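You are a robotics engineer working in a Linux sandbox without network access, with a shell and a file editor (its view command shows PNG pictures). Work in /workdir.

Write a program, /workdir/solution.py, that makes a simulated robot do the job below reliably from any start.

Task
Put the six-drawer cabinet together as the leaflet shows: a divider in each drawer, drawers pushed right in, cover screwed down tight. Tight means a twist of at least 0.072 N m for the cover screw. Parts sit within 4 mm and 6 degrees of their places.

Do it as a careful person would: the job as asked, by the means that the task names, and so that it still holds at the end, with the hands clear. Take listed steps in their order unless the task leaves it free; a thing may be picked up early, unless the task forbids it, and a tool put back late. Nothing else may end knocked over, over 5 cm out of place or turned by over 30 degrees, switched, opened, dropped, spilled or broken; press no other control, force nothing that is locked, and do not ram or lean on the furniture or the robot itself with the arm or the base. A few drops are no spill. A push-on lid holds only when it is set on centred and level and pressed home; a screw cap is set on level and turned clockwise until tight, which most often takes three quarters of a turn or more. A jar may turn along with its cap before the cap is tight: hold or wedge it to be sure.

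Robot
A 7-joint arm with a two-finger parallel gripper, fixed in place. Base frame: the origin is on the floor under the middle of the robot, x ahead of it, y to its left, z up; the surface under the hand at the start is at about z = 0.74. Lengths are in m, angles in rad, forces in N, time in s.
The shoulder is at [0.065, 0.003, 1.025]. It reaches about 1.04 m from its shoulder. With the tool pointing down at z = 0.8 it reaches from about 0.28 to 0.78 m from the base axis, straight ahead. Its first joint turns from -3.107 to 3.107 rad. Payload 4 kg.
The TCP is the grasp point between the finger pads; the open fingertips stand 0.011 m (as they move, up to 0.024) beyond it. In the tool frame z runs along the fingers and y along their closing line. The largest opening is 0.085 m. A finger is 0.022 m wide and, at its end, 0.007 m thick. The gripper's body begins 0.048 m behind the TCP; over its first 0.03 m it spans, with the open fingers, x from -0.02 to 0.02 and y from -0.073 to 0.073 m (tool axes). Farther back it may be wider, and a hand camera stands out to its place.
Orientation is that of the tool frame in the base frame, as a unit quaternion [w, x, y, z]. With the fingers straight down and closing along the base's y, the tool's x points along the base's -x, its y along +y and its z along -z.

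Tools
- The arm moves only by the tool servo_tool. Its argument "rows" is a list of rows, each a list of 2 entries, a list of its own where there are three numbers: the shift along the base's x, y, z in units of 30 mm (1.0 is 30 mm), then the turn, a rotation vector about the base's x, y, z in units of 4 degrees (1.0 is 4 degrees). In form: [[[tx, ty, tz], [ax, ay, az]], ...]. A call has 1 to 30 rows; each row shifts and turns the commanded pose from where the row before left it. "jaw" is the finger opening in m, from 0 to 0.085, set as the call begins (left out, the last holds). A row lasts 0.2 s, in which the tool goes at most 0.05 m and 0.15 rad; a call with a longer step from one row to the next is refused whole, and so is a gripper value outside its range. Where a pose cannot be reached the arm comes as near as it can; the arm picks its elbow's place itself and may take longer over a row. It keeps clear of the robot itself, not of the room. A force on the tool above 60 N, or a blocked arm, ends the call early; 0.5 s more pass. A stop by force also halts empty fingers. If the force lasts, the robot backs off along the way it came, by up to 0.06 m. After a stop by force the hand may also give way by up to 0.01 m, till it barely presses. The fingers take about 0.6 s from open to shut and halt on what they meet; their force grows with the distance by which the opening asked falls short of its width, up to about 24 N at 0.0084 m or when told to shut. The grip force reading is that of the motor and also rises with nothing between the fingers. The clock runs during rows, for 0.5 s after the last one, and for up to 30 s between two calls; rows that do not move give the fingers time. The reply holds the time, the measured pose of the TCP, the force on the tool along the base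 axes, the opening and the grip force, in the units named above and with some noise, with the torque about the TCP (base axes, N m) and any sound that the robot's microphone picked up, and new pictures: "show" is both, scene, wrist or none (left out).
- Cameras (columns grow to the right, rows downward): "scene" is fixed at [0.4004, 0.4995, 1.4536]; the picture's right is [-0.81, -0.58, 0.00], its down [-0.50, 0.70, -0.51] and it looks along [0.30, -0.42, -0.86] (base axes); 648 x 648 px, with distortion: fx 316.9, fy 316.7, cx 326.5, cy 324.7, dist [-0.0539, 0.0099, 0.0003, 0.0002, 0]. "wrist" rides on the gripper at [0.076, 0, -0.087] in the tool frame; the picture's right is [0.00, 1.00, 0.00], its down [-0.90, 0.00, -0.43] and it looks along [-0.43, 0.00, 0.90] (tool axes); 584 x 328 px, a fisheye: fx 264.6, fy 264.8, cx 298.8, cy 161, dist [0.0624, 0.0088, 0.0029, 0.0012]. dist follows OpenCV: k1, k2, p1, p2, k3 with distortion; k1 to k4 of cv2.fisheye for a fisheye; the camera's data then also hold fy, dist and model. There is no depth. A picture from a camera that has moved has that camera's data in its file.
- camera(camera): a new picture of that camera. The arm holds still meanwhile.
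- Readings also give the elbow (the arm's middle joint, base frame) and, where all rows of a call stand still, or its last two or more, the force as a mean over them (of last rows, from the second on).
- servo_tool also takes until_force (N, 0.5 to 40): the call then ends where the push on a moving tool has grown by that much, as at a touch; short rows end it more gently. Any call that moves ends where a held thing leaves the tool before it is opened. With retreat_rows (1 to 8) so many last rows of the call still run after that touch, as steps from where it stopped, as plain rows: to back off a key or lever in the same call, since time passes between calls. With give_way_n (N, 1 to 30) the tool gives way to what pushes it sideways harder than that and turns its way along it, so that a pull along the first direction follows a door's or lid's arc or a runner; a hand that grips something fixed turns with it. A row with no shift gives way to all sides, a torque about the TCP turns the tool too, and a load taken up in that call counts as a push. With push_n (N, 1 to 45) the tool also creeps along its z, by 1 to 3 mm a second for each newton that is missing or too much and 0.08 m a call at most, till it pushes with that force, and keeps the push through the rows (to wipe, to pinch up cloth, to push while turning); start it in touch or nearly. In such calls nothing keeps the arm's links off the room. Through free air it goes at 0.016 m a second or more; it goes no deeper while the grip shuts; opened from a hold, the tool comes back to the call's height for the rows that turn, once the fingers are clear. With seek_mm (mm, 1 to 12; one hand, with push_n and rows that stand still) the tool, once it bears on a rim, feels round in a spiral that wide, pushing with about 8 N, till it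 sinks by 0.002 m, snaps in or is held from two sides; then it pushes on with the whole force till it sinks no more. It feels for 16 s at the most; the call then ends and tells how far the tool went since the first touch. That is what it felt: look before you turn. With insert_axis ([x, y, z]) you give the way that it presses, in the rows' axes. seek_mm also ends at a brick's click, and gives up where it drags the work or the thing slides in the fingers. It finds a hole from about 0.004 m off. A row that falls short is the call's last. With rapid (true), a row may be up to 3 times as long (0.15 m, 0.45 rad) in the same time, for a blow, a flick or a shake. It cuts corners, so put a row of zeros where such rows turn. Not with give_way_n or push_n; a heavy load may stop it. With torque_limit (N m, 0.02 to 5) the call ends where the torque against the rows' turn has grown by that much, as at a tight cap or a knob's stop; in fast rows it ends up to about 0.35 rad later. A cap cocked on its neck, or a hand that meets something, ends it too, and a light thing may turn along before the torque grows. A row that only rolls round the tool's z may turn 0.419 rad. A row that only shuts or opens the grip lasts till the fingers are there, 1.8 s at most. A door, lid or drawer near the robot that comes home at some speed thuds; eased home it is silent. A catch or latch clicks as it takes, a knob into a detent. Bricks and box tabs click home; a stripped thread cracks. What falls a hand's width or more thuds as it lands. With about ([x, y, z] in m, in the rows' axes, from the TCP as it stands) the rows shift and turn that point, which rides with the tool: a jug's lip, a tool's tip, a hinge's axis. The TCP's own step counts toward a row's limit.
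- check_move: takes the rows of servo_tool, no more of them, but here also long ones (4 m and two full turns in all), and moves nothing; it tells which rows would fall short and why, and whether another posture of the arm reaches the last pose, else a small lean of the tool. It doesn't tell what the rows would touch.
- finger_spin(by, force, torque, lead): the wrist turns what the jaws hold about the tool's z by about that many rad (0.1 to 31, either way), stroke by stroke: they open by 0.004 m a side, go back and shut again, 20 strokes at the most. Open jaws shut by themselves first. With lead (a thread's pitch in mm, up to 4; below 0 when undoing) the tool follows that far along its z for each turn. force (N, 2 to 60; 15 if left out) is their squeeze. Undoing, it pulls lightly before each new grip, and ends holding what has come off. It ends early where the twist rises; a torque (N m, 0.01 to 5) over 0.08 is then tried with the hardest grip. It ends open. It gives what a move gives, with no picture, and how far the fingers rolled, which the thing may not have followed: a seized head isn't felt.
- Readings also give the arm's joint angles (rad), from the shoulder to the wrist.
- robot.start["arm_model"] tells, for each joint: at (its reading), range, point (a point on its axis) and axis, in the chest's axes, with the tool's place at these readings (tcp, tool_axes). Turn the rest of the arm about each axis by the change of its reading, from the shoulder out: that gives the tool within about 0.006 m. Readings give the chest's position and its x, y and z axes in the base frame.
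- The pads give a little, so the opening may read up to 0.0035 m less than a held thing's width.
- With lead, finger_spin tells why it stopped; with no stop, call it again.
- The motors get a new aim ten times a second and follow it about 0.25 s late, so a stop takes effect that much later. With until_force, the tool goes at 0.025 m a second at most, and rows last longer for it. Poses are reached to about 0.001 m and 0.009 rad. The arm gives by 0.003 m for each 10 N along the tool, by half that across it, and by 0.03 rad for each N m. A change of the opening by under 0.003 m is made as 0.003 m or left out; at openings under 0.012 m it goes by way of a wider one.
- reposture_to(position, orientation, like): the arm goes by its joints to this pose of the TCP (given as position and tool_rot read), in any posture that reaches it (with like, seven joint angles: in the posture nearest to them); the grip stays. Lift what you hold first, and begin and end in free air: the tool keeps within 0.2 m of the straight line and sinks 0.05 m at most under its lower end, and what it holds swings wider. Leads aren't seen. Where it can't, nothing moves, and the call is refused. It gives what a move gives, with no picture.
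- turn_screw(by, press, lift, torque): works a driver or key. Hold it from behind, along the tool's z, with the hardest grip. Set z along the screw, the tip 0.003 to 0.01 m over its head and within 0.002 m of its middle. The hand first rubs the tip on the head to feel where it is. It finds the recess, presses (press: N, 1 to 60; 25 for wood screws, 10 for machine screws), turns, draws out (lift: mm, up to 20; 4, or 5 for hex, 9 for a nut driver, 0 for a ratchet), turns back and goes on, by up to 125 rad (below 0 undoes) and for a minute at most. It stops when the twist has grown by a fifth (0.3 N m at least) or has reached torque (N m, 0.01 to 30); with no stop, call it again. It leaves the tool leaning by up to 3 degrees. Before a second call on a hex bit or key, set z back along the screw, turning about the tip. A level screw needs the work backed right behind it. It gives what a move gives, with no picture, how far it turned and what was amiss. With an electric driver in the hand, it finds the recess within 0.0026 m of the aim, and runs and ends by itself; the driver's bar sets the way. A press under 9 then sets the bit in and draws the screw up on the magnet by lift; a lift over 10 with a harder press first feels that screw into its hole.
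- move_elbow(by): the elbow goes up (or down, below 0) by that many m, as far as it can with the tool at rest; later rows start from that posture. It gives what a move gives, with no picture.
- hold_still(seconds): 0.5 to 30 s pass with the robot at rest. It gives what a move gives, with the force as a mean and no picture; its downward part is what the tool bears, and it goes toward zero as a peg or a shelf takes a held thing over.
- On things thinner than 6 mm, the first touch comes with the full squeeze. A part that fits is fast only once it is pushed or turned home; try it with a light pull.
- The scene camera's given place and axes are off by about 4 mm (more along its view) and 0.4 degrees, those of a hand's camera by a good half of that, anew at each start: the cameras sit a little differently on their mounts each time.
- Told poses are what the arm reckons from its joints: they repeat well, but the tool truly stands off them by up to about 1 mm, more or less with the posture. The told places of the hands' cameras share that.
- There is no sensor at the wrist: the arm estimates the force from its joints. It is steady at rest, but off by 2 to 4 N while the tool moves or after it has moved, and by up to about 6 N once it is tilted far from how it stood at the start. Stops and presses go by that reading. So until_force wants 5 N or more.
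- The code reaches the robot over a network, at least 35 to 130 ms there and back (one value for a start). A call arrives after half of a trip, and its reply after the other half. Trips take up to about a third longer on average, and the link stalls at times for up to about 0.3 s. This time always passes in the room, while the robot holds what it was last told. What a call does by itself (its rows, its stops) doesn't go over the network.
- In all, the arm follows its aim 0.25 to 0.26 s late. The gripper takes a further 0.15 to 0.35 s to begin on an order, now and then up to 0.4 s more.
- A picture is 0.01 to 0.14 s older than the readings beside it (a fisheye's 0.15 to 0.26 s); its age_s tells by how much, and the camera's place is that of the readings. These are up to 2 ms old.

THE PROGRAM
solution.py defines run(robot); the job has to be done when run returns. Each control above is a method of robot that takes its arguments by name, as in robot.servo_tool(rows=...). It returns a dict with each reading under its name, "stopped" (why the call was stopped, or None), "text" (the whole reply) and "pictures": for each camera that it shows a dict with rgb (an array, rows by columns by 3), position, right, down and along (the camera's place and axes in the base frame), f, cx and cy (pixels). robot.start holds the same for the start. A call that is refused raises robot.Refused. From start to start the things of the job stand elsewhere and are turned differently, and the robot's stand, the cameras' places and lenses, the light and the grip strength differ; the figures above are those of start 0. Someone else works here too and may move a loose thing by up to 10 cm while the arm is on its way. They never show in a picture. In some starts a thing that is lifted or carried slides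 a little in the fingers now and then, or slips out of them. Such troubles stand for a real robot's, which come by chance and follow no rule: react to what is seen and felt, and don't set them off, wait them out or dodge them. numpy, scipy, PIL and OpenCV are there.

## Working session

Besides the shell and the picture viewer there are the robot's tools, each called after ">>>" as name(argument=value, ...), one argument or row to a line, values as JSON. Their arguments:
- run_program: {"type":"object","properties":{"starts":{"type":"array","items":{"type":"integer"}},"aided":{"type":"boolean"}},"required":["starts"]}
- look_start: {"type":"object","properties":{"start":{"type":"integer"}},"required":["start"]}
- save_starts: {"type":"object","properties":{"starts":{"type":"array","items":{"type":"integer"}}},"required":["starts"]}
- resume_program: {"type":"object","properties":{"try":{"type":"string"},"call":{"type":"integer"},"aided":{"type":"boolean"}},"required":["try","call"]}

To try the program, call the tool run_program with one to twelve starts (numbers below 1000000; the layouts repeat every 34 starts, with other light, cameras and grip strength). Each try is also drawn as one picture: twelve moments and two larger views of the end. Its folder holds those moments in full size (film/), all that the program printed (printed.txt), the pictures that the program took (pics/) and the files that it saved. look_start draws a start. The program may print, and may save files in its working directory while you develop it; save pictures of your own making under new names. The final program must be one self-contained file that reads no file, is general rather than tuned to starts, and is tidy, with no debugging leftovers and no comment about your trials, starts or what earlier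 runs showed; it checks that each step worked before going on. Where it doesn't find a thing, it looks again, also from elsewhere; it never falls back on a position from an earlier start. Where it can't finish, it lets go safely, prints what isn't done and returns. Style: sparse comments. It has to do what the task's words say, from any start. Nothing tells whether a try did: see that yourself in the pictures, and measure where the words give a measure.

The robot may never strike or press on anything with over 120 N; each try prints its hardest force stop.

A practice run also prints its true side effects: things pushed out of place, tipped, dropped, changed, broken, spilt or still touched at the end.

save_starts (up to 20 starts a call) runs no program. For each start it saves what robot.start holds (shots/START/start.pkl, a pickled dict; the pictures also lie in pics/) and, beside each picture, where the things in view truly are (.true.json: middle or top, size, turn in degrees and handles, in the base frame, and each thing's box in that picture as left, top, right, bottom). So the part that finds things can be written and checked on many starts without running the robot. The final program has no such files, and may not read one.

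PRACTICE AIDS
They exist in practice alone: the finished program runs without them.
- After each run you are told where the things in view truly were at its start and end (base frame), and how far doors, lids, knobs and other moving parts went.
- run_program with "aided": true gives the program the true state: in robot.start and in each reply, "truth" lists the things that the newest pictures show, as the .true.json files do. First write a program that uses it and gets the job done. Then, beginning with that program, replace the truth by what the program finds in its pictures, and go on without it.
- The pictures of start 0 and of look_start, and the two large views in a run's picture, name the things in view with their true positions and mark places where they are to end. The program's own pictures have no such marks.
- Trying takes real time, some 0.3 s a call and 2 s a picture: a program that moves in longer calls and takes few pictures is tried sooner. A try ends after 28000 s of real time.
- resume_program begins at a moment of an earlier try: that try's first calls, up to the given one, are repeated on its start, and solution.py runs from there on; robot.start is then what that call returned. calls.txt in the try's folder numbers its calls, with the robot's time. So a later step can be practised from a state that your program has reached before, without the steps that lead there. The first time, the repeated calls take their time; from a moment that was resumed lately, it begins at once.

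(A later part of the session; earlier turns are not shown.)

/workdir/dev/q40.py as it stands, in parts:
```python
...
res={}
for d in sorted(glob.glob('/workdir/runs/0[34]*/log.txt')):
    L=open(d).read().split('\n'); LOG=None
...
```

```bash
cd /workdir && grep -H "LOCATE" runs/04[456]*/log.txt | sed -e 's/runs\///' -e 's/\/log.txt//' -e 's/spot \[[^]]*\]//' | cut -c1-150; df -h /workdir | tail -1
```

```text
044_start10: 217   550 LOCATE 719 yellow drawer  at [563.9, 431.1, 755.2] up [-0.0, 0.0, 1.0] merit 0.75 5s
044_start10: 307   762 LOCATE 1031 cover  at [430.3, -169.3, 761.0] up [-0.0, 0.02, 1.0] merit 0.82 8s
044_start17: 248   548 LOCATE 783 yellow drawer  at [584.8, 252.3, 755.7] up [-0.0, -0.0, 1.0] merit 0.79 7s
044_start17: 310   737 LOCATE 969 yellow drawer  at [657.8, 384.3, 755.6] up [0.0, -0.01, 1.0] merit 0.76 6s
044_start22: 179   465 LOCATE 569 shelf  at [802.1, -270.5, 757.7] up [-0.0, -0.01, 1.0] merit 0.69 9s
044_start22: 218   597 LOCATE 694 shelf  at [800.1, 348.6, 758.3] up [-0.0, -0.01, 1.0] merit 0.62 7s
044_start22: 267   745 LOCATE 837 shelf  at [739.4, -289.5, 757.7] up [0.0, 0.0, 1.0] merit 0.66 8s
044_start22: 331   914 LOCATE 1040 yellow drawer  at [569.2, 300.9, 755.5] up [0.0, 0.0, 1.0] merit 0.67 6s
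044_start55: 134   379 LOCATE 419 blue drawer  at [510.3, 552.7, 754.9] up [-0.0, 0.01, 1.0] merit 0.74 5s
046_start109: 245   500 LOCATE 764 shelf  at [608.7, -115.5, 836.1] up [-0.36, -0.0, 0.93] merit 0.69 10s
046_start110:  74   220 LOCATE 229 blue drawer  at [475.1, 539.5, 755.5] up [-0.01, 0.0, 1.0] merit 0.71 5s
046_start110: 153   395 LOCATE 465 divider  at [432.8, 256.2, 741.6] up [-0.0, 1.0, 0.01] merit 0.70 4s
046_start110: 170   470 LOCATE 513 divider  at [393.4, 516.6, 751.2] up [0.0, -0.32, 0.95] merit 0.32 3s
046_start110: 188   528 LOCATE 565 divider  at [440.7, 551.1, 741.2] up [-0.01, -1.0, -0.0] merit 0.78 5s
046_start110: 322   848 LOCATE 1006 yellow drawer  at [524.1, 381.6, 755.8] up [-0.0, 0.0, 1.0] merit 0.74 5s
046_start118: 187   449 LOCATE 573 divider  at [794.4, 223.0, 791.6] up [-0.98, -0.19, 0.04] merit 0.40 7s
046_start118: 193   485 LOCATE 590 divider  at [524.6, 278.5, 758.6] up [0.01, -0.03, 1.0] merit 0.73 4s
046_start118: 242   631 LOCATE 753 shelf  at [788.9, -183.4, 758.0] up [0.0, -0.0, 1.0] merit 0.63 8s
046_start121: 455  1019 LOCATE 1402 yellow drawer  at [474.0, 408.4, 756.6] up [0.0, -0.0, 1.0] merit 0.83 4s
046_start124: 111   302 LOCATE 333 blue drawer  at [664.9, 285.7, 771.0] up [0.0, -0.26, 0.96] merit 0.62 5s
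046_start124: 161   442 LOCATE 486 divider  at [408.3, 76.6, 753.7] up [-0.0, -0.02, 1.0] merit 0.22 4s
046_start124: 167   477 LOCATE 503 divider  at [606.7, 113.7, 756.0] up [-0.08, 0.11, 0.99] merit -0.13 4s
046_start124: 173   510 LOCATE 520 divider  at [904.3, 96.8, 827.8] up [-0.86, 0.51, 0.07] merit 0.38 7s
046_start124: 180   549 LOCATE 539 divider  at [904.6, 57.4, 756.2] up [-0.05, 0.63, 0.78] merit 0.45 6s
046_start124: 243   704 LOCATE 761 divider  at [413.4, 82.7, 756.9] up [-0.01, -0.51, 0.86] merit 0.23 5s
046_start124: 249   738 LOCATE 778 divider  at [549.3, 38.2, 815.0] up [-0.34, 0.19, 0.92] merit -0.66 4s
046_start124: 256   773 LOCATE 797 divider  at [908.8, 62.3, 750.2] up [0.01, 0.62, 0.79] merit 0.39 6s
046_start124: 262   809 LOCATE 814 divider  at [878.0, 27.3, 894.4] up [-0.98, 0.2, 0.01] merit 0.28 5s
046_start124: 286   892 LOCATE 882 shelf  at [803.4, -272.4, 758.5] up [0.0, 0.0, 1.0] merit 0.66 6s
046_start124: 291   926 LOCATE 898 divider  at [411.3, 87.8, 751.9] up [-0.03, 0.2, 0.98] merit 0.20 4s
046_start124: 297   960 LOCATE 915 divider  at [547.4, 33.5, 815.5] up [0.36, -0.06, 0.93] merit -0.76 3s
046_start124: 304   996 LOCATE 934 divider  at [907.0, 138.3, 750.5] up [-0.02, 0.65, 0.76] merit 0.48 6s
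046_start124: 310  1032 LOCATE 951 divider  at [904.2, 98.9, 831.1] up [-0.91, -0.22, 0.35] merit 0.52 6s
046_start124: 335  1110 LOCATE 1021 divider  at [910.7, 97.9, 823.3] up [-0.84, -0.53, 0.13] merit 0.42 6s
046_start124: 341  1147 LOCATE 1038 divider  at [906.3, 110.3, 752.8] up [-0.01, 0.61, 0.79] merit 0.52 5s
046_start124: 368  1227 LOCATE 1112 divider  at [909.3, 58.8, 748.1] up [-0.01, 0.62, 0.78] merit 0.41 6s
046_start124: 375  1265 LOCATE 1131 divider  at [901.8, 82.5, 768.5] up [-0.96, -0.13, 0.25] merit 0.37 5s
046_start124: 381  1300 LOCATE 1148 divider  at [906.8, 85.4, 830.3] up [0.97, 0.08, 0.24] merit 0.26 6s
046_start124: 388  1339 LOCATE 1167 divider  at [912.6, -49.3, 750.6] up [-0.03, 0.69, 0.72] merit 0.46 5s
046_start124: 409  1421 LOCATE 1237 divider  at [907.0, 91.2, 750.7] up [0.06, -0.59, 0.81] merit 0.41 6s
046_start124: 416  1461 LOCATE 1256 divider  at [931.8, 136.4, 776.3] up [-0.29, 0.79, 0.54] merit 0.49 6s
046_start124: 422  1496 LOCATE 1273 divider  at [905.4, 98.5, 831.4] up [0.92, 0.22, 0.33] merit 0.47 6s
046_start124: 428  1531 LOCATE 1290 divider  at [882.3, 37.0, 888.9] up [-0.87, -0.18, 0.46] merit 0.43 6s
046_start124: 444  1591 LOCATE 1334 shelf  at [894.5, -345.8, 886.9] up [-0.15, -0.31, 0.94] merit 0.15 5s
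046_start124: 460  1644 LOCATE 1382 shelf  at [976.9, -118.7, 825.4] up [-0.68, 0.03, -0.74] merit 0.42 7s
046_start124: 466  1680 LOCATE 1399 shelf  at [922.7, -184.9, 857.5] up [0.9, 0.35, -0.26] merit 0.14 6s
046_start124: 472  1714 LOCATE 1416 shelf  at [955.2, 128.9, 829.5] up [-0.91, -0.07, -0.41] merit 0.42 9s
046_start124: 477  1742 LOCATE 1431 shelf  at [937.4, 93.8, 838.3] up [0.99, -0.15, -0.08] merit 0.00 7s
046_start124: 483  1777 LOCATE 1448 divider  at [899.0, 98.8, 828.1] up [-0.87, 0.45, 0.18] merit 0.45 6s
046_start124: 489  1813 LOCATE 1465 divider  at [908.9, 137.1, 750.4] up [-0.1, 0.7, 0.7] merit 0.42 5s
046_start124: 496  1850 LOCATE 1484 divider  at [904.5, 63.6, 756.0] up [-0.02, 0.61, 0.79] merit 0.44 6s
046_start124: 503  1888 LOCATE 1503 divider  at [890.0, 110.6, 834.4] up [-0.34, 0.15, 0.93] merit 0.38 6s
046_start124: 525  1971 LOCATE 1575 shelf  at [955.9, 52.0, 804.9] up [0.0, -0.56, -0.83] merit 0.45 8s
046_start124: 531  2010 LOCATE 1592 shelf  at [915.6, -227.9, 896.8] up [0.03, -0.07, 1.0] merit 0.21 6s
046_start124: 537  2044 LOCATE 1609 shelf  at [891.9, -190.6, 956.1] up [-0.02, -0.37, 0.93] merit 0.33 7s
046_start124: 542  2077 LOCATE 1624 shelf  at [597.6, 578.0, 826.4] up [0.99, -0.01, -0.11] merit 0.40 9s
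046_start124: 549  2121 LOCATE 1643 divider  at [907.6, 57.4, 751.9] up [0.05, -0.62, 0.78] merit 0.40 6s
046_start124: 556  2160 LOCATE 1662 divider  at [902.2, 82.5, 773.9] up [-0.93, -0.17, 0.33] merit 0.49 6s
046_start124: 562  2196 LOCATE 1679 divider  at [915.4, 82.0, 826.4] up [0.85, -0.48, 0.19] merit 0.43 6s
046_start124: 569  2235 LOCATE 1698 divider  at [914.6, -52.2, 748.5] up [0.02, 0.63, 0.78] merit 0.49 5s
046_start124: 591  2317 LOCATE 1770 shelf  at [963.7, 75.3, 794.0] up [-0.03, -0.58, 0.81] merit 0.44 9s
046_start124: 597  2356 LOCATE 1787 shelf  at [930.1, -191.2, 848.0] up [0.85, 0.45, -0.26] merit 0.17 6s
046_start124: 603  2390 LOCATE 1804 shelf  at [896.1, -433.2, 891.6] up [-0.31, 0.17, -0.93] merit 0.04 6s
046_start124: 608  2420 LOCATE 1819 shelf  at [609.2, 576.7, 829.8] up [-0.99, -0.11, 0.12] merit 0.33 10s
046_start124: 615  2464 LOCATE 1838 divider  at [907.8, 95.7, 751.1] up [0.01, 0.66, 0.75] merit 0.40 6s
046_start124: 622  2503 LOCATE 1857 divider  at [910.9, 132.2, 757.3] up [0.26, 0.26, 0.93] merit 0.39 6s
046_start124: 628  2538 LOCATE 1874 divider  at [903.4, 99.3, 831.1] up [0.91, 0.22, 0.34] merit 0.46 6s
046_start124: 634  2573 LOCATE 1891 divider  at [882.7, 38.8, 887.2] up [-0.86, -0.16, 0.49] merit 0.45 6s
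046_start124: 655  2651 LOCATE 1961 shelf  at [993.2, -134.9, 808.8] up [0.65, -0.12, 0.75] merit 0.43 7s
046_start124: 661  2688 LOCATE 1978 shelf  at [923.9, -184.7, 858.7] up [0.89, 0.37, -0.26] merit 0.14 7s
046_start124: 667  2723 LOCATE 1995 shelf  at [953.7, 135.1, 826.6] up [0.87, 0.14, -0.48] merit 0.46 9s
046_start124: 672  2750 LOCATE 2010 shelf  at [943.3, 93.9, 834.0] up [0.98, -0.19, -0.05] merit 0.00 7s
046_start124: 678  2786 LOCATE 2027 divider  at [916.5, 95.1, 814.4] up [-0.82, 0.56, 0.08] merit 0.35 6s
046_start124: 684  2823 LOCATE 2044 divider  at [907.8, 136.2, 752.3] up [-0.07, 0.7, 0.71] merit 0.44 5s
046_start124: 691  2860 LOCATE 2063 divider  at [903.9, 62.4, 756.9] up [0.01, 0.62, 0.79] merit 0.44 7s
046_start124: 698  2898 LOCATE 2082 divider  at [890.6, 107.2, 829.9] up [0.33, -0.15, 0.93] merit 0.44 6s
046_start124: 720  2981 LOCATE 2154 shelf  at [961.7, 72.7, 798.4] up [0.04, -0.59, 0.8] merit 0.44 8s
046_start124: 726  3019 LOCATE 2171 shelf  at [913.8, -227.4, 894.5] up [-0.01, -0.14, 0.99] merit 0.22 6s
046_start124: 732  3054 LOCATE 2188 shelf  at [862.8, -297.1, 953.3] up [-0.13, -0.5, 0.86] merit 0.23 7s
046_start124: 736  3078 LOCATE 2201 shelf  at [646.3, 606.3, 831.9] up [0.98, -0.15, 0.15] merit 0.33 8s
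046_start124: 743  3118 LOCATE 2220 divider  at [907.8, 62.4, 751.9] up [-0.08, 0.64, 0.76] merit 0.38 6s
046_start124: 750  3158 LOCATE 2239 divider  at [902.5, 85.1, 766.6] up [0.96, 0.13, 0.26] merit 0.49 7s
046_start124: 756  3193 LOCATE 2256 divider  at [906.0, 99.8, 830.8] up [-0.91, -0.24, 0.35] merit 0.48 6s
046_start124: 763  3233 LOCATE 2275 divider  at [912.7, -57.6, 748.9] up [-0.02, 0.66, 0.75] merit 0.45 5s
046_start124: 785  3313 LOCATE 2347 shelf  at [957.8, 70.9, 803.1] up [-0.02, 0.57, -0.82] merit 0.45 8s
046_start124: 791  3351 LOCATE 2364 shelf  at [930.5, -191.1, 847.8] up [0.85, 0.45, -0.26] merit 0.16 5s
046_start124: 797  3386 LOCATE 2381 shelf  at [879.9, -423.3, 887.3] up [0.4, -0.01, -0.92] merit 0.01 6s
046_start124: 802  3416 LOCATE 2396 shelf  at [1013.5, -176.2, 839.6] up [-0.35, 0.88, 0.32] merit -0.17 5s
046_start124: 809  3451 LOCATE 2415 divider  at [906.7, 119.1, 749.9] up [-0.02, 0.6, 0.8] merit 0.41 6s
046_start124: 816  3489 LOCATE 2434 divider  at [908.1, 135.2, 751.9] up [0.02, -0.71, 0.71] merit 0.46 6s
046_start124: 822  3524 LOCATE 2451 divider  at [905.1, 99.1, 833.8] up [-0.91, -0.23, 0.34] merit 0.48 6s
046_start124: 828  3560 LOCATE 2468 divider  at [883.0, 23.3, 886.2] up [0.16, -0.18, 0.97] merit 0.44 5s
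046_start124: 849  3635 LOCATE 2538 shelf  at [983.7, -116.5, 819.9] up [-0.66, -0.02, 0.75] merit 0.47 7s
046_start124: 855  3672 LOCATE 2555 shelf  at [923.7, -183.2, 853.5] up [0.86, 0.45, -0.24] merit 0.12 6s
046_start124: 861  3705 LOCATE 2572 shelf  at [946.2, 132.1, 830.1] up [0.92, -0.13, 0.37] merit 0.40 8s
046_start124: 866  3732 LOCATE 2587 shelf  at [978.1, 101.9, 809.8] up [0.21, -0.98, -0.03] merit 0.00 6s
046_start124: 872  3765 LOCATE 2604 divider  at [902.6, 97.7, 824.6] up [-0.8, 0.57, 0.19] merit 0.43 6s
046_start124: 878  3802 LOCATE 2621 divider  at [906.0, 137.3, 748.9] up [-0.05, 0.71, 0.71] merit 0.43 5s
046_start124: 885  3839 LOCATE 2640 divider  at [919.6, 66.3, 772.2] up [-0.88, 0.46, 0.06] merit 0.44 6s
046_start124: 891  3874 LOCATE 2657 divider  at [882.7, 40.5, 885.5] up [-0.94, -0.16, 0.31] merit 0.46 6s
046_start124: 913  3957 LOCATE 2729 shelf  at [968.2, 74.1, 795.4] up [0.01, -0.57, -0.82] merit 0.49 9s
046_start124: 919  3996 LOCATE 2746 shelf  at [917.9, -227.8, 895.2] up [0.01, -0.1, -0.99] merit 0.15 6s
046_start124: 925  4032 LOCATE 2763 shelf  at [891.4, -193.0, 957.4] up [0.05, 0.33, 0.94] merit 0.35 8s
046_start124: 931  4065 LOCATE 2780 shelf  at [676.0, 613.3, 770.5] up [0.01, 0.32, -0.95] merit 0.40 8s
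046_start124: 938  4108 LOCATE 2799 divider  at [911.5, 58.3, 751.0] up [0.0, 0.64, 0.77] merit 0.41 6s
046_start124: 945  4147 LOCATE 2818 divider  at [904.7, 92.0, 754.6] up [-0.07, 0.16, 0.98] merit 0.41 6s
046_start124: 951  4182 LOCATE 2835 divider  at [911.5, 82.7, 830.6] up [1.0, -0.05, 0.06] merit 0.30 6s
046_start124: 958  4221 LOCATE 2854 divider  at [913.2, -55.4, 749.4] up [0.0, 0.68, 0.74] merit 0.45 4s
046_start124: 980  4302 LOCATE 2926 shelf  at [963.1, 70.3, 799.2] up [-0.03, 0.57, -0.82] merit 0.48 8s
046_start124: 986  4340 LOCATE 2943 shelf  at [931.3, -191.7, 848.1] up [0.86, 0.43, -0.26] merit 0.15 5s
046_start124: 992  4375 LOCATE 2960 shelf  at [875.4, -422.8, 890.1] up [0.4, -0.01, -0.92] merit 0.04 6s
046_start124: 997  4404 LOCATE 2975 shelf  at [612.0, 576.7, 828.2] up [-0.99, 0.01, 0.12] merit 0.36 9s
046_start124:1004  4446 LOCATE 2994 divider  at [907.8, 108.9, 750.2] up [0.03, 0.66, 0.75] merit 0.44 6s
046_start124:1011  4485 LOCATE 3013 divider  at [908.2, 136.0, 751.0] up [0.01, 0.7, 0.71] merit 0.48 5s
046_start124:1018  4523 LOCATE 3032 divider  at [907.6, 103.6, 750.1] up [-0.01, 0.62, 0.79] merit 0.47 6s
046_start124:1024  4558 LOCATE 3049 divider  at [913.3, 122.7, 823.5] up [-0.02, 0.27, 0.96] merit 0.35 6s
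046_start124:1045  4635 LOCATE 3119 shelf  at [979.1, -120.0, 822.8] up [-0.67, 0.01, -0.74] merit 0.44 7s
046_start124:1051  4671 LOCATE 3136 shelf  at [926.1, -184.5, 854.9] up [0.87, 0.43, -0.25] merit 0.06 6s
046_start124:1057  4705 LOCATE 3153 shelf  at [942.5, 128.8, 830.2] up [0.96, 0.07, -0.26] merit 0.42 8s
046_start124:1062  4731 LOCATE 3168 shelf  at [977.8, 102.7, 805.7] up [0.17, -0.99, -0.04] merit 0.00 6s
046_start124:1068  4765 LOCATE 3185 divider  at [910.8, 97.9, 823.4] up [0.84, 0.53, 0.1] merit 0.38 7s
046_start124:1074  4802 LOCATE 3202 divider  at [906.0, 131.3, 752.1] up [-0.03, 0.58, 0.82] merit 0.45 5s
046_start124:1081  4839 LOCATE 3221 divider  at [904.6, 63.7, 756.4] up [0.03, -0.62, 0.78] merit 0.45 5s
046_start124:1088  4875 LOCATE 3240 divider  at [890.5, 107.2, 830.1] up [-0.31, 0.15, 0.94] merit 0.45 5s
046_start124:1110  4958 LOCATE 3312 shelf  at [965.9, 78.5, 797.5] up [-0.02, 0.56, -0.83] merit 0.46 9s
046_start124:1116  4996 LOCATE 3329 shelf  at [914.1, -229.5, 891.6] up [-0.13, -0.21, 0.97] merit 0.15 6s
046_start124:1122  5031 LOCATE 3346 shelf  at [858.9, -298.4, 952.1] up [-0.16, -0.53, 0.84] merit 0.23 7s
046_start124:1127  5062 LOCATE 3361 shelf  at [602.9, 579.7, 826.8] up [1.0, 0.0, 0.09] merit 0.35 8s
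046_start124:1134  5103 LOCATE 3380 divider  at [908.8, 57.9, 750.3] up [-0.01, 0.63, 0.77] merit 0.40 5s
046_start124:1141  5142 LOCATE 3399 divider  at [901.0, 82.6, 773.8] up [0.95, 0.14, 0.29] merit 0.46 5s
046_start124:1147  5176 LOCATE 3416 divider  at [910.7, 82.0, 832.2] up [1.0, -0.06, 0.05] merit 0.29 7s
046_start124:1154  5217 LOCATE 3435 divider  at [912.9, -54.6, 748.7] up [-0.01, 0.66, 0.75] merit 0.49 5s
046_start124:1176  5299 LOCATE 3507 shelf  at [936.4, 101.9, 815.5] up [0.6, -0.01, 0.8] merit 0.40 8s
046_start124:1182  5337 LOCATE 3524 shelf  at [945.7, -243.1, 861.7] up [0.02, -0.99, -0.1] merit 0.01 5s
046_start124:1188  5371 LOCATE 3541 shelf  at [917.5, -430.2, 882.0] up [-0.28, -0.03, -0.96] merit 0.08 6s
046_start124:1193  5400 LOCATE 3556 shelf  at [985.5, -147.6, 811.6] up [-0.61, 0.01, 0.79] merit 0.20 5s
046_start124:1200  5436 LOCATE 3575 divider  at [908.1, 89.1, 752.1] up [0.04, 0.66, 0.75] merit 0.41 6s
046_start124:1207  5475 LOCATE 3594 divider  at [904.6, 116.7, 755.2] up [-0.02, -0.16, 0.99] merit 0.37 5s
046_start124:1213  5511 LOCATE 3611 divider  at [904.3, 99.1, 831.8] up [-0.91, -0.22, 0.36] merit 0.49 5s
046_start124:1219  5545 LOCATE 3628 divider  at [882.9, 37.7, 884.9] up [-0.83, -0.17, 0.54] merit 0.44 5s
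046_start124:1240  5619 LOCATE 3698 shelf  at [981.5, -120.0, 816.9] up [0.71, -0.04, 0.71] merit 0.42 5s
046_start124:1246  5654 LOCATE 3715 shelf  at [924.9, -183.8, 854.5] up [0.87, 0.43, -0.24] merit 0.06 6s
046_start124:1252  5688 LOCATE 3732 shelf  at [960.7, 136.1, 824.2] up [0.87, 0.07, -0.49] merit 0.55 9s
046_start124:1259  5730 LOCATE 3751 divider  at [909.6, 40.3, 749.4] up [-0.0, 0.65, 0.76] merit 0.46 6s
046_start124:1266  5769 LOCATE 3770 divider  at [922.9, 67.9, 767.8] up [-0.89, 0.39, 0.21] merit 0.33 4s
046_start124:1273  5804 LOCATE 3789 divider  at [901.7, -16.6, 858.2] up [0.01, 0.85, 0.52] merit 0.49 6s
046_start124:1280  5844 LOCATE 3808 divider  at [910.5, -53.1, 752.7] up [0.11, 0.63, 0.77] merit 0.44 5s
046_start124:1307  5922 LOCATE 3882 shelf  at [973.1, 60.7, 798.2] up [-0.06, 0.61, -0.79] merit 0.43 8s
046_start124:1312  5954 LOCATE 3897 shelf  at [1003.4, 126.0, 803.6] up [0.21, -0.98, 0.07] merit 0.31 7s
046_start124:1317  5983 LOCATE 3912 shelf  at [996.5, 126.5, 811.9] up [0.02, 0.98, 0.19] merit 0.34 7s
046_start124:1322  6016 LOCATE 3927 shelf  at [616.1, 616.0, 762.5] up [-0.02, 0.16, -0.99] merit 0.24 9s
046_start124:1329  6058 LOCATE 3946 divider  at [912.9, 62.0, 771.1] up [0.11, -0.21, 0.97] merit 0.36 5s
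046_start124:1336  6097 LOCATE 3965 divider  at [926.2, 136.2, 748.1] up [0.02, 0.73, 0.68] merit 0.42 5s
046_start124:1341  6124 LOCATE 3980 divider  at [913.3, 122.4, 834.2] up [-0.89, 0.37, 0.26] merit 0.42 4s
046_start124:1347  6157 LOCATE 3997 divider  at [890.9, 39.1, 886.9] up [-0.13, 0.19, 0.97] merit 0.40 4s
046_start124:1369  6236 LOCATE 4069 shelf  at [934.9, 96.1, 829.3] up [-0.45, 0.43, 0.78] merit 0.51 5s
046_start124:1375  6273 LOCATE 4086 divider  at [900.2, 101.5, 776.3] up [-0.75, -0.66, 0.07] merit 0.51 6s
046_start124:1403  6352 LOCATE 4162 shelf  at [961.1, 140.7, 830.4] up [0.94, -0.02, 0.33] merit 0.41 7s
046_start124:1409  6389 LOCATE 4179 shelf  at [991.4, 119.2, 813.1] up [0.21, 0.98, 0.04] merit 0.31 5s
046_start124:1414  6417 LOCATE 4194 shelf  at [994.8, 108.5, 851.6] up [0.4, 0.92, 0.06] merit 0.45 6s
046_start124:1419  6445 LOCATE 4209 shelf  at [703.2, 578.5, 793.1] up [-0.01, 0.99, 0.16] merit 0.34 6s
046_start124:1426  6482 LOCATE 4228 divider  at [903.9, 106.0, 826.7] up [-0.34, 0.17, 0.93] merit 0.38 4s
046_start124:1433  6519 LOCATE 4247 divider  at [922.9, 131.1, 752.3] up [-0.1, 0.71, 0.7] merit 0.42 5s
046_start124:1439  6553 LOCATE 4264 divider  at [905.0, 100.1, 825.8] up [-0.9, 0.34, 0.29] merit 0.37 6s
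046_start124:1445  6588 LOCATE 4281 divider  at [891.0, 30.6, 885.7] up [0.0, 0.2, 0.98] merit 0.51 6s
046_start124:1470  6665 LOCATE 4351 shelf  at [976.4, 71.5, 800.0] up [0.02, -0.56, -0.83] merit 0.46 8s
046_start124:1476  6702 LOCATE 4368 shelf  at [998.5, 60.4, 786.3] up [0.06, 0.53, 0.84] merit 0.37 7s
046_start124:1481  6731 LOCATE 4383 shelf  at [997.4, 146.4, 807.7] up [-0.05, 0.94, 0.33] merit 0.28 7s
046_start124:1486  6762 LOCATE 4398 shelf  at [658.5, 580.4, 791.6] up [0.03, -0.99, 0.15] merit 0.25 8s
046_start124:1493  6802 LOCATE 4417 divider  at [913.2, 68.9, 771.1] up [-0.06, -0.2, 0.98] merit 0.38 4s
046_start124:1500  6840 LOCATE 4436 divider  at [921.1, 55.7, 751.5] up [-0.02, 0.68, 0.73] merit 0.41 4s
046_start124:1507  6876 LOCATE 4455 divider  at [915.3, -19.0, 756.2] up [0.03, 0.65, 0.76] merit 0.40 4s
046_start124:1513  6909 LOCATE 4472 divider  at [890.5, 19.6, 885.6] up [0.18, -0.2, 0.96] merit 0.41 5s
046_start124:1535  6989 LOCATE 4544 shelf  at [930.2, 86.6, 832.5] up [0.47, 0.4, -0.79] merit 0.39 6s
046_start124:1541  7024 LOCATE 4561 shelf  at [994.5, 75.2, 789.2] up [-0.06, 0.53, -0.84] merit 0.47 6s
046_start124:1546  7053 LOCATE 4576 shelf  at [1007.8, 168.1, 790.6] up [-0.02, 0.99, -0.15] merit 0.39 5s
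046_start124:1551  7080 LOCATE 4591 shelf  at [612.9, 577.1, 826.8] up [0.99, -0.02, 0.12] merit 0.37 7s
046_start124:1558  7118 LOCATE 4610 divider  at [912.8, 93.7, 772.4] up [0.11, -0.23, 0.97] merit 0.45 5s
046_start124:1565  7156 LOCATE 4629 divider  at [924.9, 53.4, 747.7] up [-0.01, 0.71, 0.71] merit 0.35 4s
046_start124:1571  7190 LOCATE 4646 divider  at [912.6, 128.4, 822.8] up [0.28, 0.47, 0.84] merit 0.43 5s
046_start124:1577  7224 LOCATE 4663 divider  at [892.5, 23.3, 878.3] up [0.33, -0.19, 0.92] merit 0.39 4s
046_start124:1599  7306 LOCATE 4735 shelf  at [958.5, 132.6, 832.2] up [-0.96, 0.04, 0.27] merit 0.38 6s
046_start124:1605  7342 LOCATE 4752 shelf  at [990.9, 119.6, 811.2] up [-0.22, -0.98, -0.01] merit 0.30 7s
046_start124:1610  7371 LOCATE 4767 shelf  at [987.1, 113.4, 818.6] up [0.24, -0.97, -0.06] merit 0.32 8s
046_start124:1615  7401 LOCATE 4782 shelf  at [703.2, 578.3, 792.8] up [-0.01, 0.99, 0.16] merit 0.34 8s
046_start124:1622  7441 LOCATE 4801 divider  at [901.6, 102.9, 829.3] up [0.51, -0.19, 0.84] merit 0.44 6s
046_start124:1629  7480 LOCATE 4820 divider  at [924.2, 25.0, 750.6] up [0.0, -0.71, 0.71] merit 0.39 5s
046_start124:1636  7517 LOCATE 4839 divider  at [916.3, 5.7, 755.8] up [-0.03, 0.65, 0.76] merit 0.43 6s
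046_start124:1642  7552 LOCATE 4856 divider  at [892.2, 40.9, 882.1] up [-0.9, -0.2, 0.38] merit 0.43 4s
046_start124:1664  7632 LOCATE 4928 shelf  at [964.2, 56.7, 807.4] up [0.01, 0.55, 0.83] merit 0.39 6s
046_start124:1670  7667 LOCATE 4945 shelf  at [1005.2, 76.4, 782.4] up [-0.06, 0.54, -0.84] merit 0.39 6s
046_start124:1675  7695 LOCATE 4960 shelf  at [999.5, 124.5, 811.0] up [-0.02, -0.98, 0.19] merit 0.34 7s
046_start124:1680  7726 LOCATE 4975 shelf  at [691.8, 616.5, 763.0] up [-0.01, -0.13, -0.99] merit 0.26 8s
046_start124:1687  7766 LOCATE 4994 divider  at [911.3, 71.4, 777.2] up [-0.1, -0.2, 0.97] merit 0.39 6s
046_start124:1694  7806 LOCATE 5013 divider  at [921.5, 49.0, 749.8] up [-0.0, 0.69, 0.72] merit 0.40 5s
046_start124:1701  7843 LOCATE 5032 divider  at [921.5, 27.9, 749.5] up [0.0, 0.65, 0.76] merit 0.43 5s
046_start124:1707  7878 LOCATE 5049 divider  at [889.0, 35.8, 888.6] up [0.07, -0.21, 0.98] merit 0.44 6s
046_start124:1729  7960 LOCATE 5121 shelf  at [964.8, 69.0, 806.0] up [-0.0, -0.61, 0.8] merit 0.43 8s
046_start124:1735  7997 LOCATE 5138 shelf  at [997.6, 72.4, 786.9] up [0.06, -0.54, -0.84] merit 0.41 7s
046_start124:1740  8027 LOCATE 5153 shelf  at [1060.2, 118.1, 793.7] up [0.02, -0.98, 0.2] merit 0.26 7s
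046_start124:1745  8056 LOCATE 5168 shelf  at [645.9, 616.7, 766.9] up [0.01, 0.15, -0.99] merit 0.30 9s
046_start124:1752  8098 LOCATE 5187 divider  at [912.7, 91.1, 772.3] up [0.06, -0.2, 0.98] merit 0.44 6s
046_start124:1759  8137 LOCATE 5206 divider  at [922.1, 63.9, 748.6] up [-0.07, 0.7, 0.71] merit 0.38 5s
046_start124:1765  8172 LOCATE 5223 divider  at [911.5, 129.1, 824.9] up [0.25, 0.45, 0.86] merit 0.42 6s
046_start124:1771  8207 LOCATE 5240 divider  at [891.7, 25.4, 884.6] up [-0.12, 0.21, 0.97] merit 0.41 6s
046_start124:1793  8290 LOCATE 5312 shelf  at [968.5, 140.6, 827.3] up [0.93, -0.03, 0.36] merit 0.50 8s
046_start124:1799  8328 LOCATE 5329 shelf  at [995.0, 76.0, 788.2] up [0.07, -0.54, -0.84] merit 0.36 7s
046_start124:1804  8358 LOCATE 5344 shelf  at [992.2, 105.8, 810.1] up [-0.2, 0.98, -0.04] merit 0.27 8s
046_start124:1809  8388 LOCATE 5359 shelf  at [702.9, 578.3, 792.7] up [0.01, -0.99, 0.16] merit 0.34 8s
046_start124:1816  8428 LOCATE 5378 divider  at [904.2, 105.6, 829.6] up [-0.35, 0.21, 0.91] merit 0.39 6s
046_start124:1823  8467 LOCATE 5397 divider  at [920.0, 24.0, 752.2] up [0.09, 0.71, 0.7] merit 0.37 5s
046_start124:1829  8501 LOCATE 5414 divider  at [891.1, 24.1, 884.8] up [0.07, -0.2, 0.98] merit 0.42 6s
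046_start124:1836  8539 LOCATE 5433 divider  at [917.7, 28.3, 756.6] up [-0.03, 0.65, 0.76] merit 0.34 6s
046_start126: 149   386 LOCATE 478 divider  at [229.2, 329.6, 755.7] up [0.0, 0.71, 0.7] merit 0.30 6s
046_start126: 154   421 LOCATE 493 divider  at [453.0, 254.9, 758.1] up [0.0, -0.01, 1.0] merit 0.71 3s
046_start126: 175   485 LOCATE 558 divider  at [268.9, 409.0, 783.0] up [-0.54, 0.7, 0.48] merit 0.13 5s
046_start126: 180   513 LOCATE 573 divider  at [385.6, 243.6, 758.4] up [0.01, -0.02, 1.0] merit 0.69 4s
/dev/vda        252G  4.6G   77G   6% /
```

```bash
cd /workdir && dev/r.sh '046_start124' | cut -c1-220 | head -60; sed -n 120,200p dev/wrap.py; cat dev/m13.py
```

```text
== 046_start124
<15 transfer frame 0 w60 c0.30 (0, 255, 1)> [fra] [bac] [blu] [blu] [blu] 
 95 ! servo_tool z158 stopped in row 4: the held thing left the tool; the comma 
 95 !! insert the blue drawer has slipped out 
 111 LOCATE 333 blue drawer at [664.9, 285.7, 771.0] up [0.0, -0.26, 0.96] merit 0.62 <111 transfer blue drawer 0 w3 c0.09 (6, 195, 0)> [blu] [blu] [div] 
 146 ! servo_tool z152 stopped in row 4: the held thing left the tool; the comma 
 146 !! insert the divider has slipped out 
 161 LOCATE 486 divider at [408.3, 76.6, 753.7] up [-0.0, -0.02, 1.0] merit 0.22 
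 167 LOCATE 503 divider at [606.7, 113.7, 756.0] up [-0.08, 0.11, 0.99] merit -0.13 
 173 LOCATE 520 divider at [904.3, 96.8, 827.8] up [-0.86, 0.51, 0.07] merit 0.38 
 180 LOCATE 539 divider at [904.6, 57.4, 756.2] up [-0.05, 0.63, 0.78] merit 0.45 [div] [div] T207:58 [div] 
 243 LOCATE 761 divider at [413.4, 82.7, 756.9] up [-0.01, -0.51, 0.86] merit 0.23 
 249 LOCATE 778 divider at [549.3, 38.2, 815.0] up [-0.34, 0.19, 0.92] merit -0.66 
 256 LOCATE 797 divider at [908.8, 62.3, 750.2] up [0.01, 0.62, 0.79] merit 0.39 
 262 LOCATE 814 divider at [878.0, 27.3, 894.4] up [-0.98, 0.2, 0.01] merit 0.28 <262 transfer shelf 0 w3 c0.21 (4, 240, 1)> [she] 
 268 ! servo_tool z82 stopped in row 5: the held thing left the tool; the comman 
 268 !! take the shelf has slipped out 
 286 LOCATE 882 shelf at [803.4, -272.4, 758.5] up [0.0, 0.0, 1.0] merit 0.66 
 291 LOCATE 898 divider at [411.3, 87.8, 751.9] up [-0.03, 0.2, 0.98] merit 0.20 
 297 LOCATE 915 divider at [547.4, 33.5, 815.5] up [0.36, -0.06, 0.93] merit -0.76 
 304 LOCATE 934 divider at [907.0, 138.3, 750.5] up [-0.02, 0.65, 0.76] merit 0.48 
 310 LOCATE 951 divider at [904.2, 98.9, 831.1] up [-0.91, -0.22, 0.35] merit 0.52 <310 transfer divider 0 w3 c0.27 (1, 60, 0)> [div] 
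 317 !! take the divider is not taken 
 335 LOCATE 1021 divider at [910.7, 97.9, 823.3] up [-0.84, -0.53, 0.13] merit 0.42 
 341 LOCATE 1038 divider at [906.3, 110.3, 752.8] up [-0.01, 0.61, 0.79] merit 0.52 <341 transfer divider 0 w3 c0.19 (1, 165, 0)> [div] 
 348 !! take the divider is not taken 
 368 LOCATE 1112 divider at [909.3, 58.8, 748.1] up [-0.01, 0.62, 0.78] merit 0.41 
 375 LOCATE 1131 divider at [901.8, 82.5, 768.5] up [-0.96, -0.13, 0.25] merit 0.37 
 381 LOCATE 1148 divider at [906.8, 85.4, 830.3] up [0.97, 0.08, 0.24] merit 0.26 
 388 LOCATE 1167 divider at [912.6, -49.3, 750.6] up [-0.03, 0.69, 0.72] merit 0.46 
 409 LOCATE 1237 divider at [907.0, 91.2, 750.7] up [0.06, -0.59, 0.81] merit 0.41 
 416 LOCATE 1256 divider at [931.8, 136.4, 776.3] up [-0.29, 0.79, 0.54] merit 0.49 
 422 LOCATE 1273 divider at [905.4, 98.5, 831.4] up [0.92, 0.22, 0.33] merit 0.47 
 428 LOCATE 1290 divider at [882.3, 37.0, 888.9] up [-0.87, -0.18, 0.46] merit 0.43 <428 transfer shelf 1 w3 c0.21 (1, 300, 0)> [she] 
 444 LOCATE 1334 shelf at [894.5, -345.8, 886.9] up [-0.15, -0.31, 0.94] merit 0.15 
 444 !! transfer the shelf is not where it was put 
 460 LOCATE 1382 shelf at [976.9, -118.7, 825.4] up [-0.68, 0.03, -0.74] merit 0.42 
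 466 LOCATE 1399 shelf at [922.7, -184.9, 857.5] up [0.9, 0.35, -0.26] merit 0.14 
 472 LOCATE 1416 shelf at [955.2, 128.9, 829.5] up [-0.91, -0.07, -0.41] merit 0.42 
 477 LOCATE 1431 shelf at [937.4, 93.8, 838.3] up [0.99, -0.15, -0.08] merit 0.00 
 483 LOCATE 1448 divider at [899.0, 98.8, 828.1] up [-0.87, 0.45, 0.18] merit 0.45 
 489 LOCATE 1465 divider at [908.9, 137.1, 750.4] up [-0.1, 0.7, 0.7] merit 0.42 
 496 LOCATE 1484 divider at [904.5, 63.6, 756.0] up [-0.02, 0.61, 0.79] merit 0.44 
 503 LOCATE 1503 divider at [890.0, 110.6, 834.4] up [-0.34, 0.15, 0.93] merit 0.38 
 507 !! install no shelf is to be seen 
 525 LOCATE 1575 shelf at [955.9, 52.0, 804.9] up [0.0, -0.56, -0.83] merit 0.45 
 531 LOCATE 1592 shelf at [915.6, -227.9, 896.8] up [0.03, -0.07, 1.0] merit 0.21 
 537 LOCATE 1609 shelf at [891.9, -190.6, 956.1] up [-0.02, -0.37, 0.93] merit 0.33 
 542 LOCATE 1624 shelf at [597.6, 578.0, 826.4] up [0.99, -0.01, -0.11] merit 0.40 
 549 LOCATE 1643 divider at [907.6, 57.4, 751.9] up [0.05, -0.62, 0.78] merit 0.40 
 556 LOCATE 1662 divider at [902.2, 82.5, 773.9] up [-0.93, -0.17, 0.33] merit 0.49 
 562 LOCATE 1679 divider at [915.4, 82.0, 826.4] up [0.85, -0.48, 0.19] merit 0.43 
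 569 LOCATE 1698 divider at [914.6, -52.2, 748.5] up [0.02, 0.63, 0.78] merit 0.49 
 573 !! install no shelf is to be seen 
 591 LOCATE 1770 shelf at [963.7, 75.3, 794.0] up [-0.03, -0.58, 0.81] merit 0.44 
 597 LOCATE 1787 shelf at [930.1, -191.2, 848.0] up [0.85, 0.45, -0.26] merit 0.17 
 603 LOCATE 1804 shelf at [896.1, -433.2, 891.6] up [-0.31, 0.17, -0.93] merit 0.04 
 608 LOCATE 1819 shelf at [609.2, 576.7, 829.8] up [-0.99, -0.11, 0.12] merit 0.33  
 615 LOCATE 1838 divider at [907.8, 95.7, 751.1] up [0.01, 0.66, 0.75] merit 0.40 
 622 LOCATE 1857 divider at [910.9, 132.2, 757.3] up [0.26, 0.26, 0.93] merit 0.39 
Job.head_height = _h
_ls = lying_screw
def lying_screw(*a):
    r = _ls(*a); say('   lying', apply(r[0], SCREW.centre)[:2].round(4).tolist(), round(np.arctan2(r[0][1, 2], r[0][0, 2]) / DEG), round(float(r[1]), 2), round(float(r[2]), 2)); return r
_sp = Plan.specks
def _k(s, *a):
    r = _sp(s, *a); say('specks', a[0], [(round(float(c), 1), *p[:2].round(3).tolist()) for c, p in sorted(r, key=lambda x: -x[0])[:6]]); return r
Plan.specks = _k
def snap(J):
    al = list(dict.fromkeys(J.kit + J.parts))
    return dict(mount=J.mount, height=J.height, tone=J.tone, worked=J.worked, room=J.room, clutter=np.float16(J.fixtures.data), tight=[al.index(p) for p in J.tight],
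                parts=[(p.name, p.pose, al.index(p.base) if p.base else -1, p.fallen, p in J.parts) for p in al])
def unsnap(robot, S):
    J = Job(robot); J.mount, J.height, J.tone, J.worked, J.clutter = S['mount'], S['height'], S['tone'], S['worked'], cKDTree(np.float64(S['clutter']))
    al = J.kit + [Part(p[0]) for p in S['parts'][len(J.kit):]]; J.fixtures = J.clutter; J.room = S['room']; J.tight = [al[i] for i in S['tight']]
    for p, (n, T, b, f, k) in zip(al, S['parts']): p.pose, p.fallen = T, f; p.rest_on(al[b] if b >= 0 else None)
    J.parts = [p for p, r in zip(al, S['parts']) if r[4]]; return J
_sv2 = Bench.survey
def _s2(s):
    if s.fixtures is not None: LOG.append(('snap', CALL[0], snap(s)))
    return _sv2(s)
Bench.survey = _s2
_print = print
def print(*a): say('PRINT', *a); _print(*a)
_run = run
def run(robot):
    t = time.process_time()
    try: (MAIN if 'MAIN' in globals() else _run)(Spy(robot))
    except (Exception, KeyboardInterrupt): say('END', ' '.join(traceback.format_exc().split())[-500:]); _print(LINES[-1][-70:])
    import resource; say('cpu', round(time.process_time() - t), 'MB', resource.getrusage(resource.RUSAGE_SELF).ru_maxrss // 1024)
    open('log.txt', 'w').write('\n'.join(LINES) + '\n'); pickle.dump(LOG, open('log.pkl', 'wb'))
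def MAIN(robot):
    rng = np.random.default_rng(int(abs(robot.start['pictures']['wrist']['f'] * 1000)))
    seen = set()
    def plan(part):
        if part in seen or part.name == 'frame': return None
        seen.add(part)
        return int(rng.integers(0, 28)) if rng.random() < {'divider': .12, 'blue drawer': .12, 'yellow drawer': .12, 'screw': .45}.get(part.name, .25) else None
    PLAN[0] = plan
    J = Job(robot)
    say('RESULT', J.work(), J.step); J.withdraw()
```

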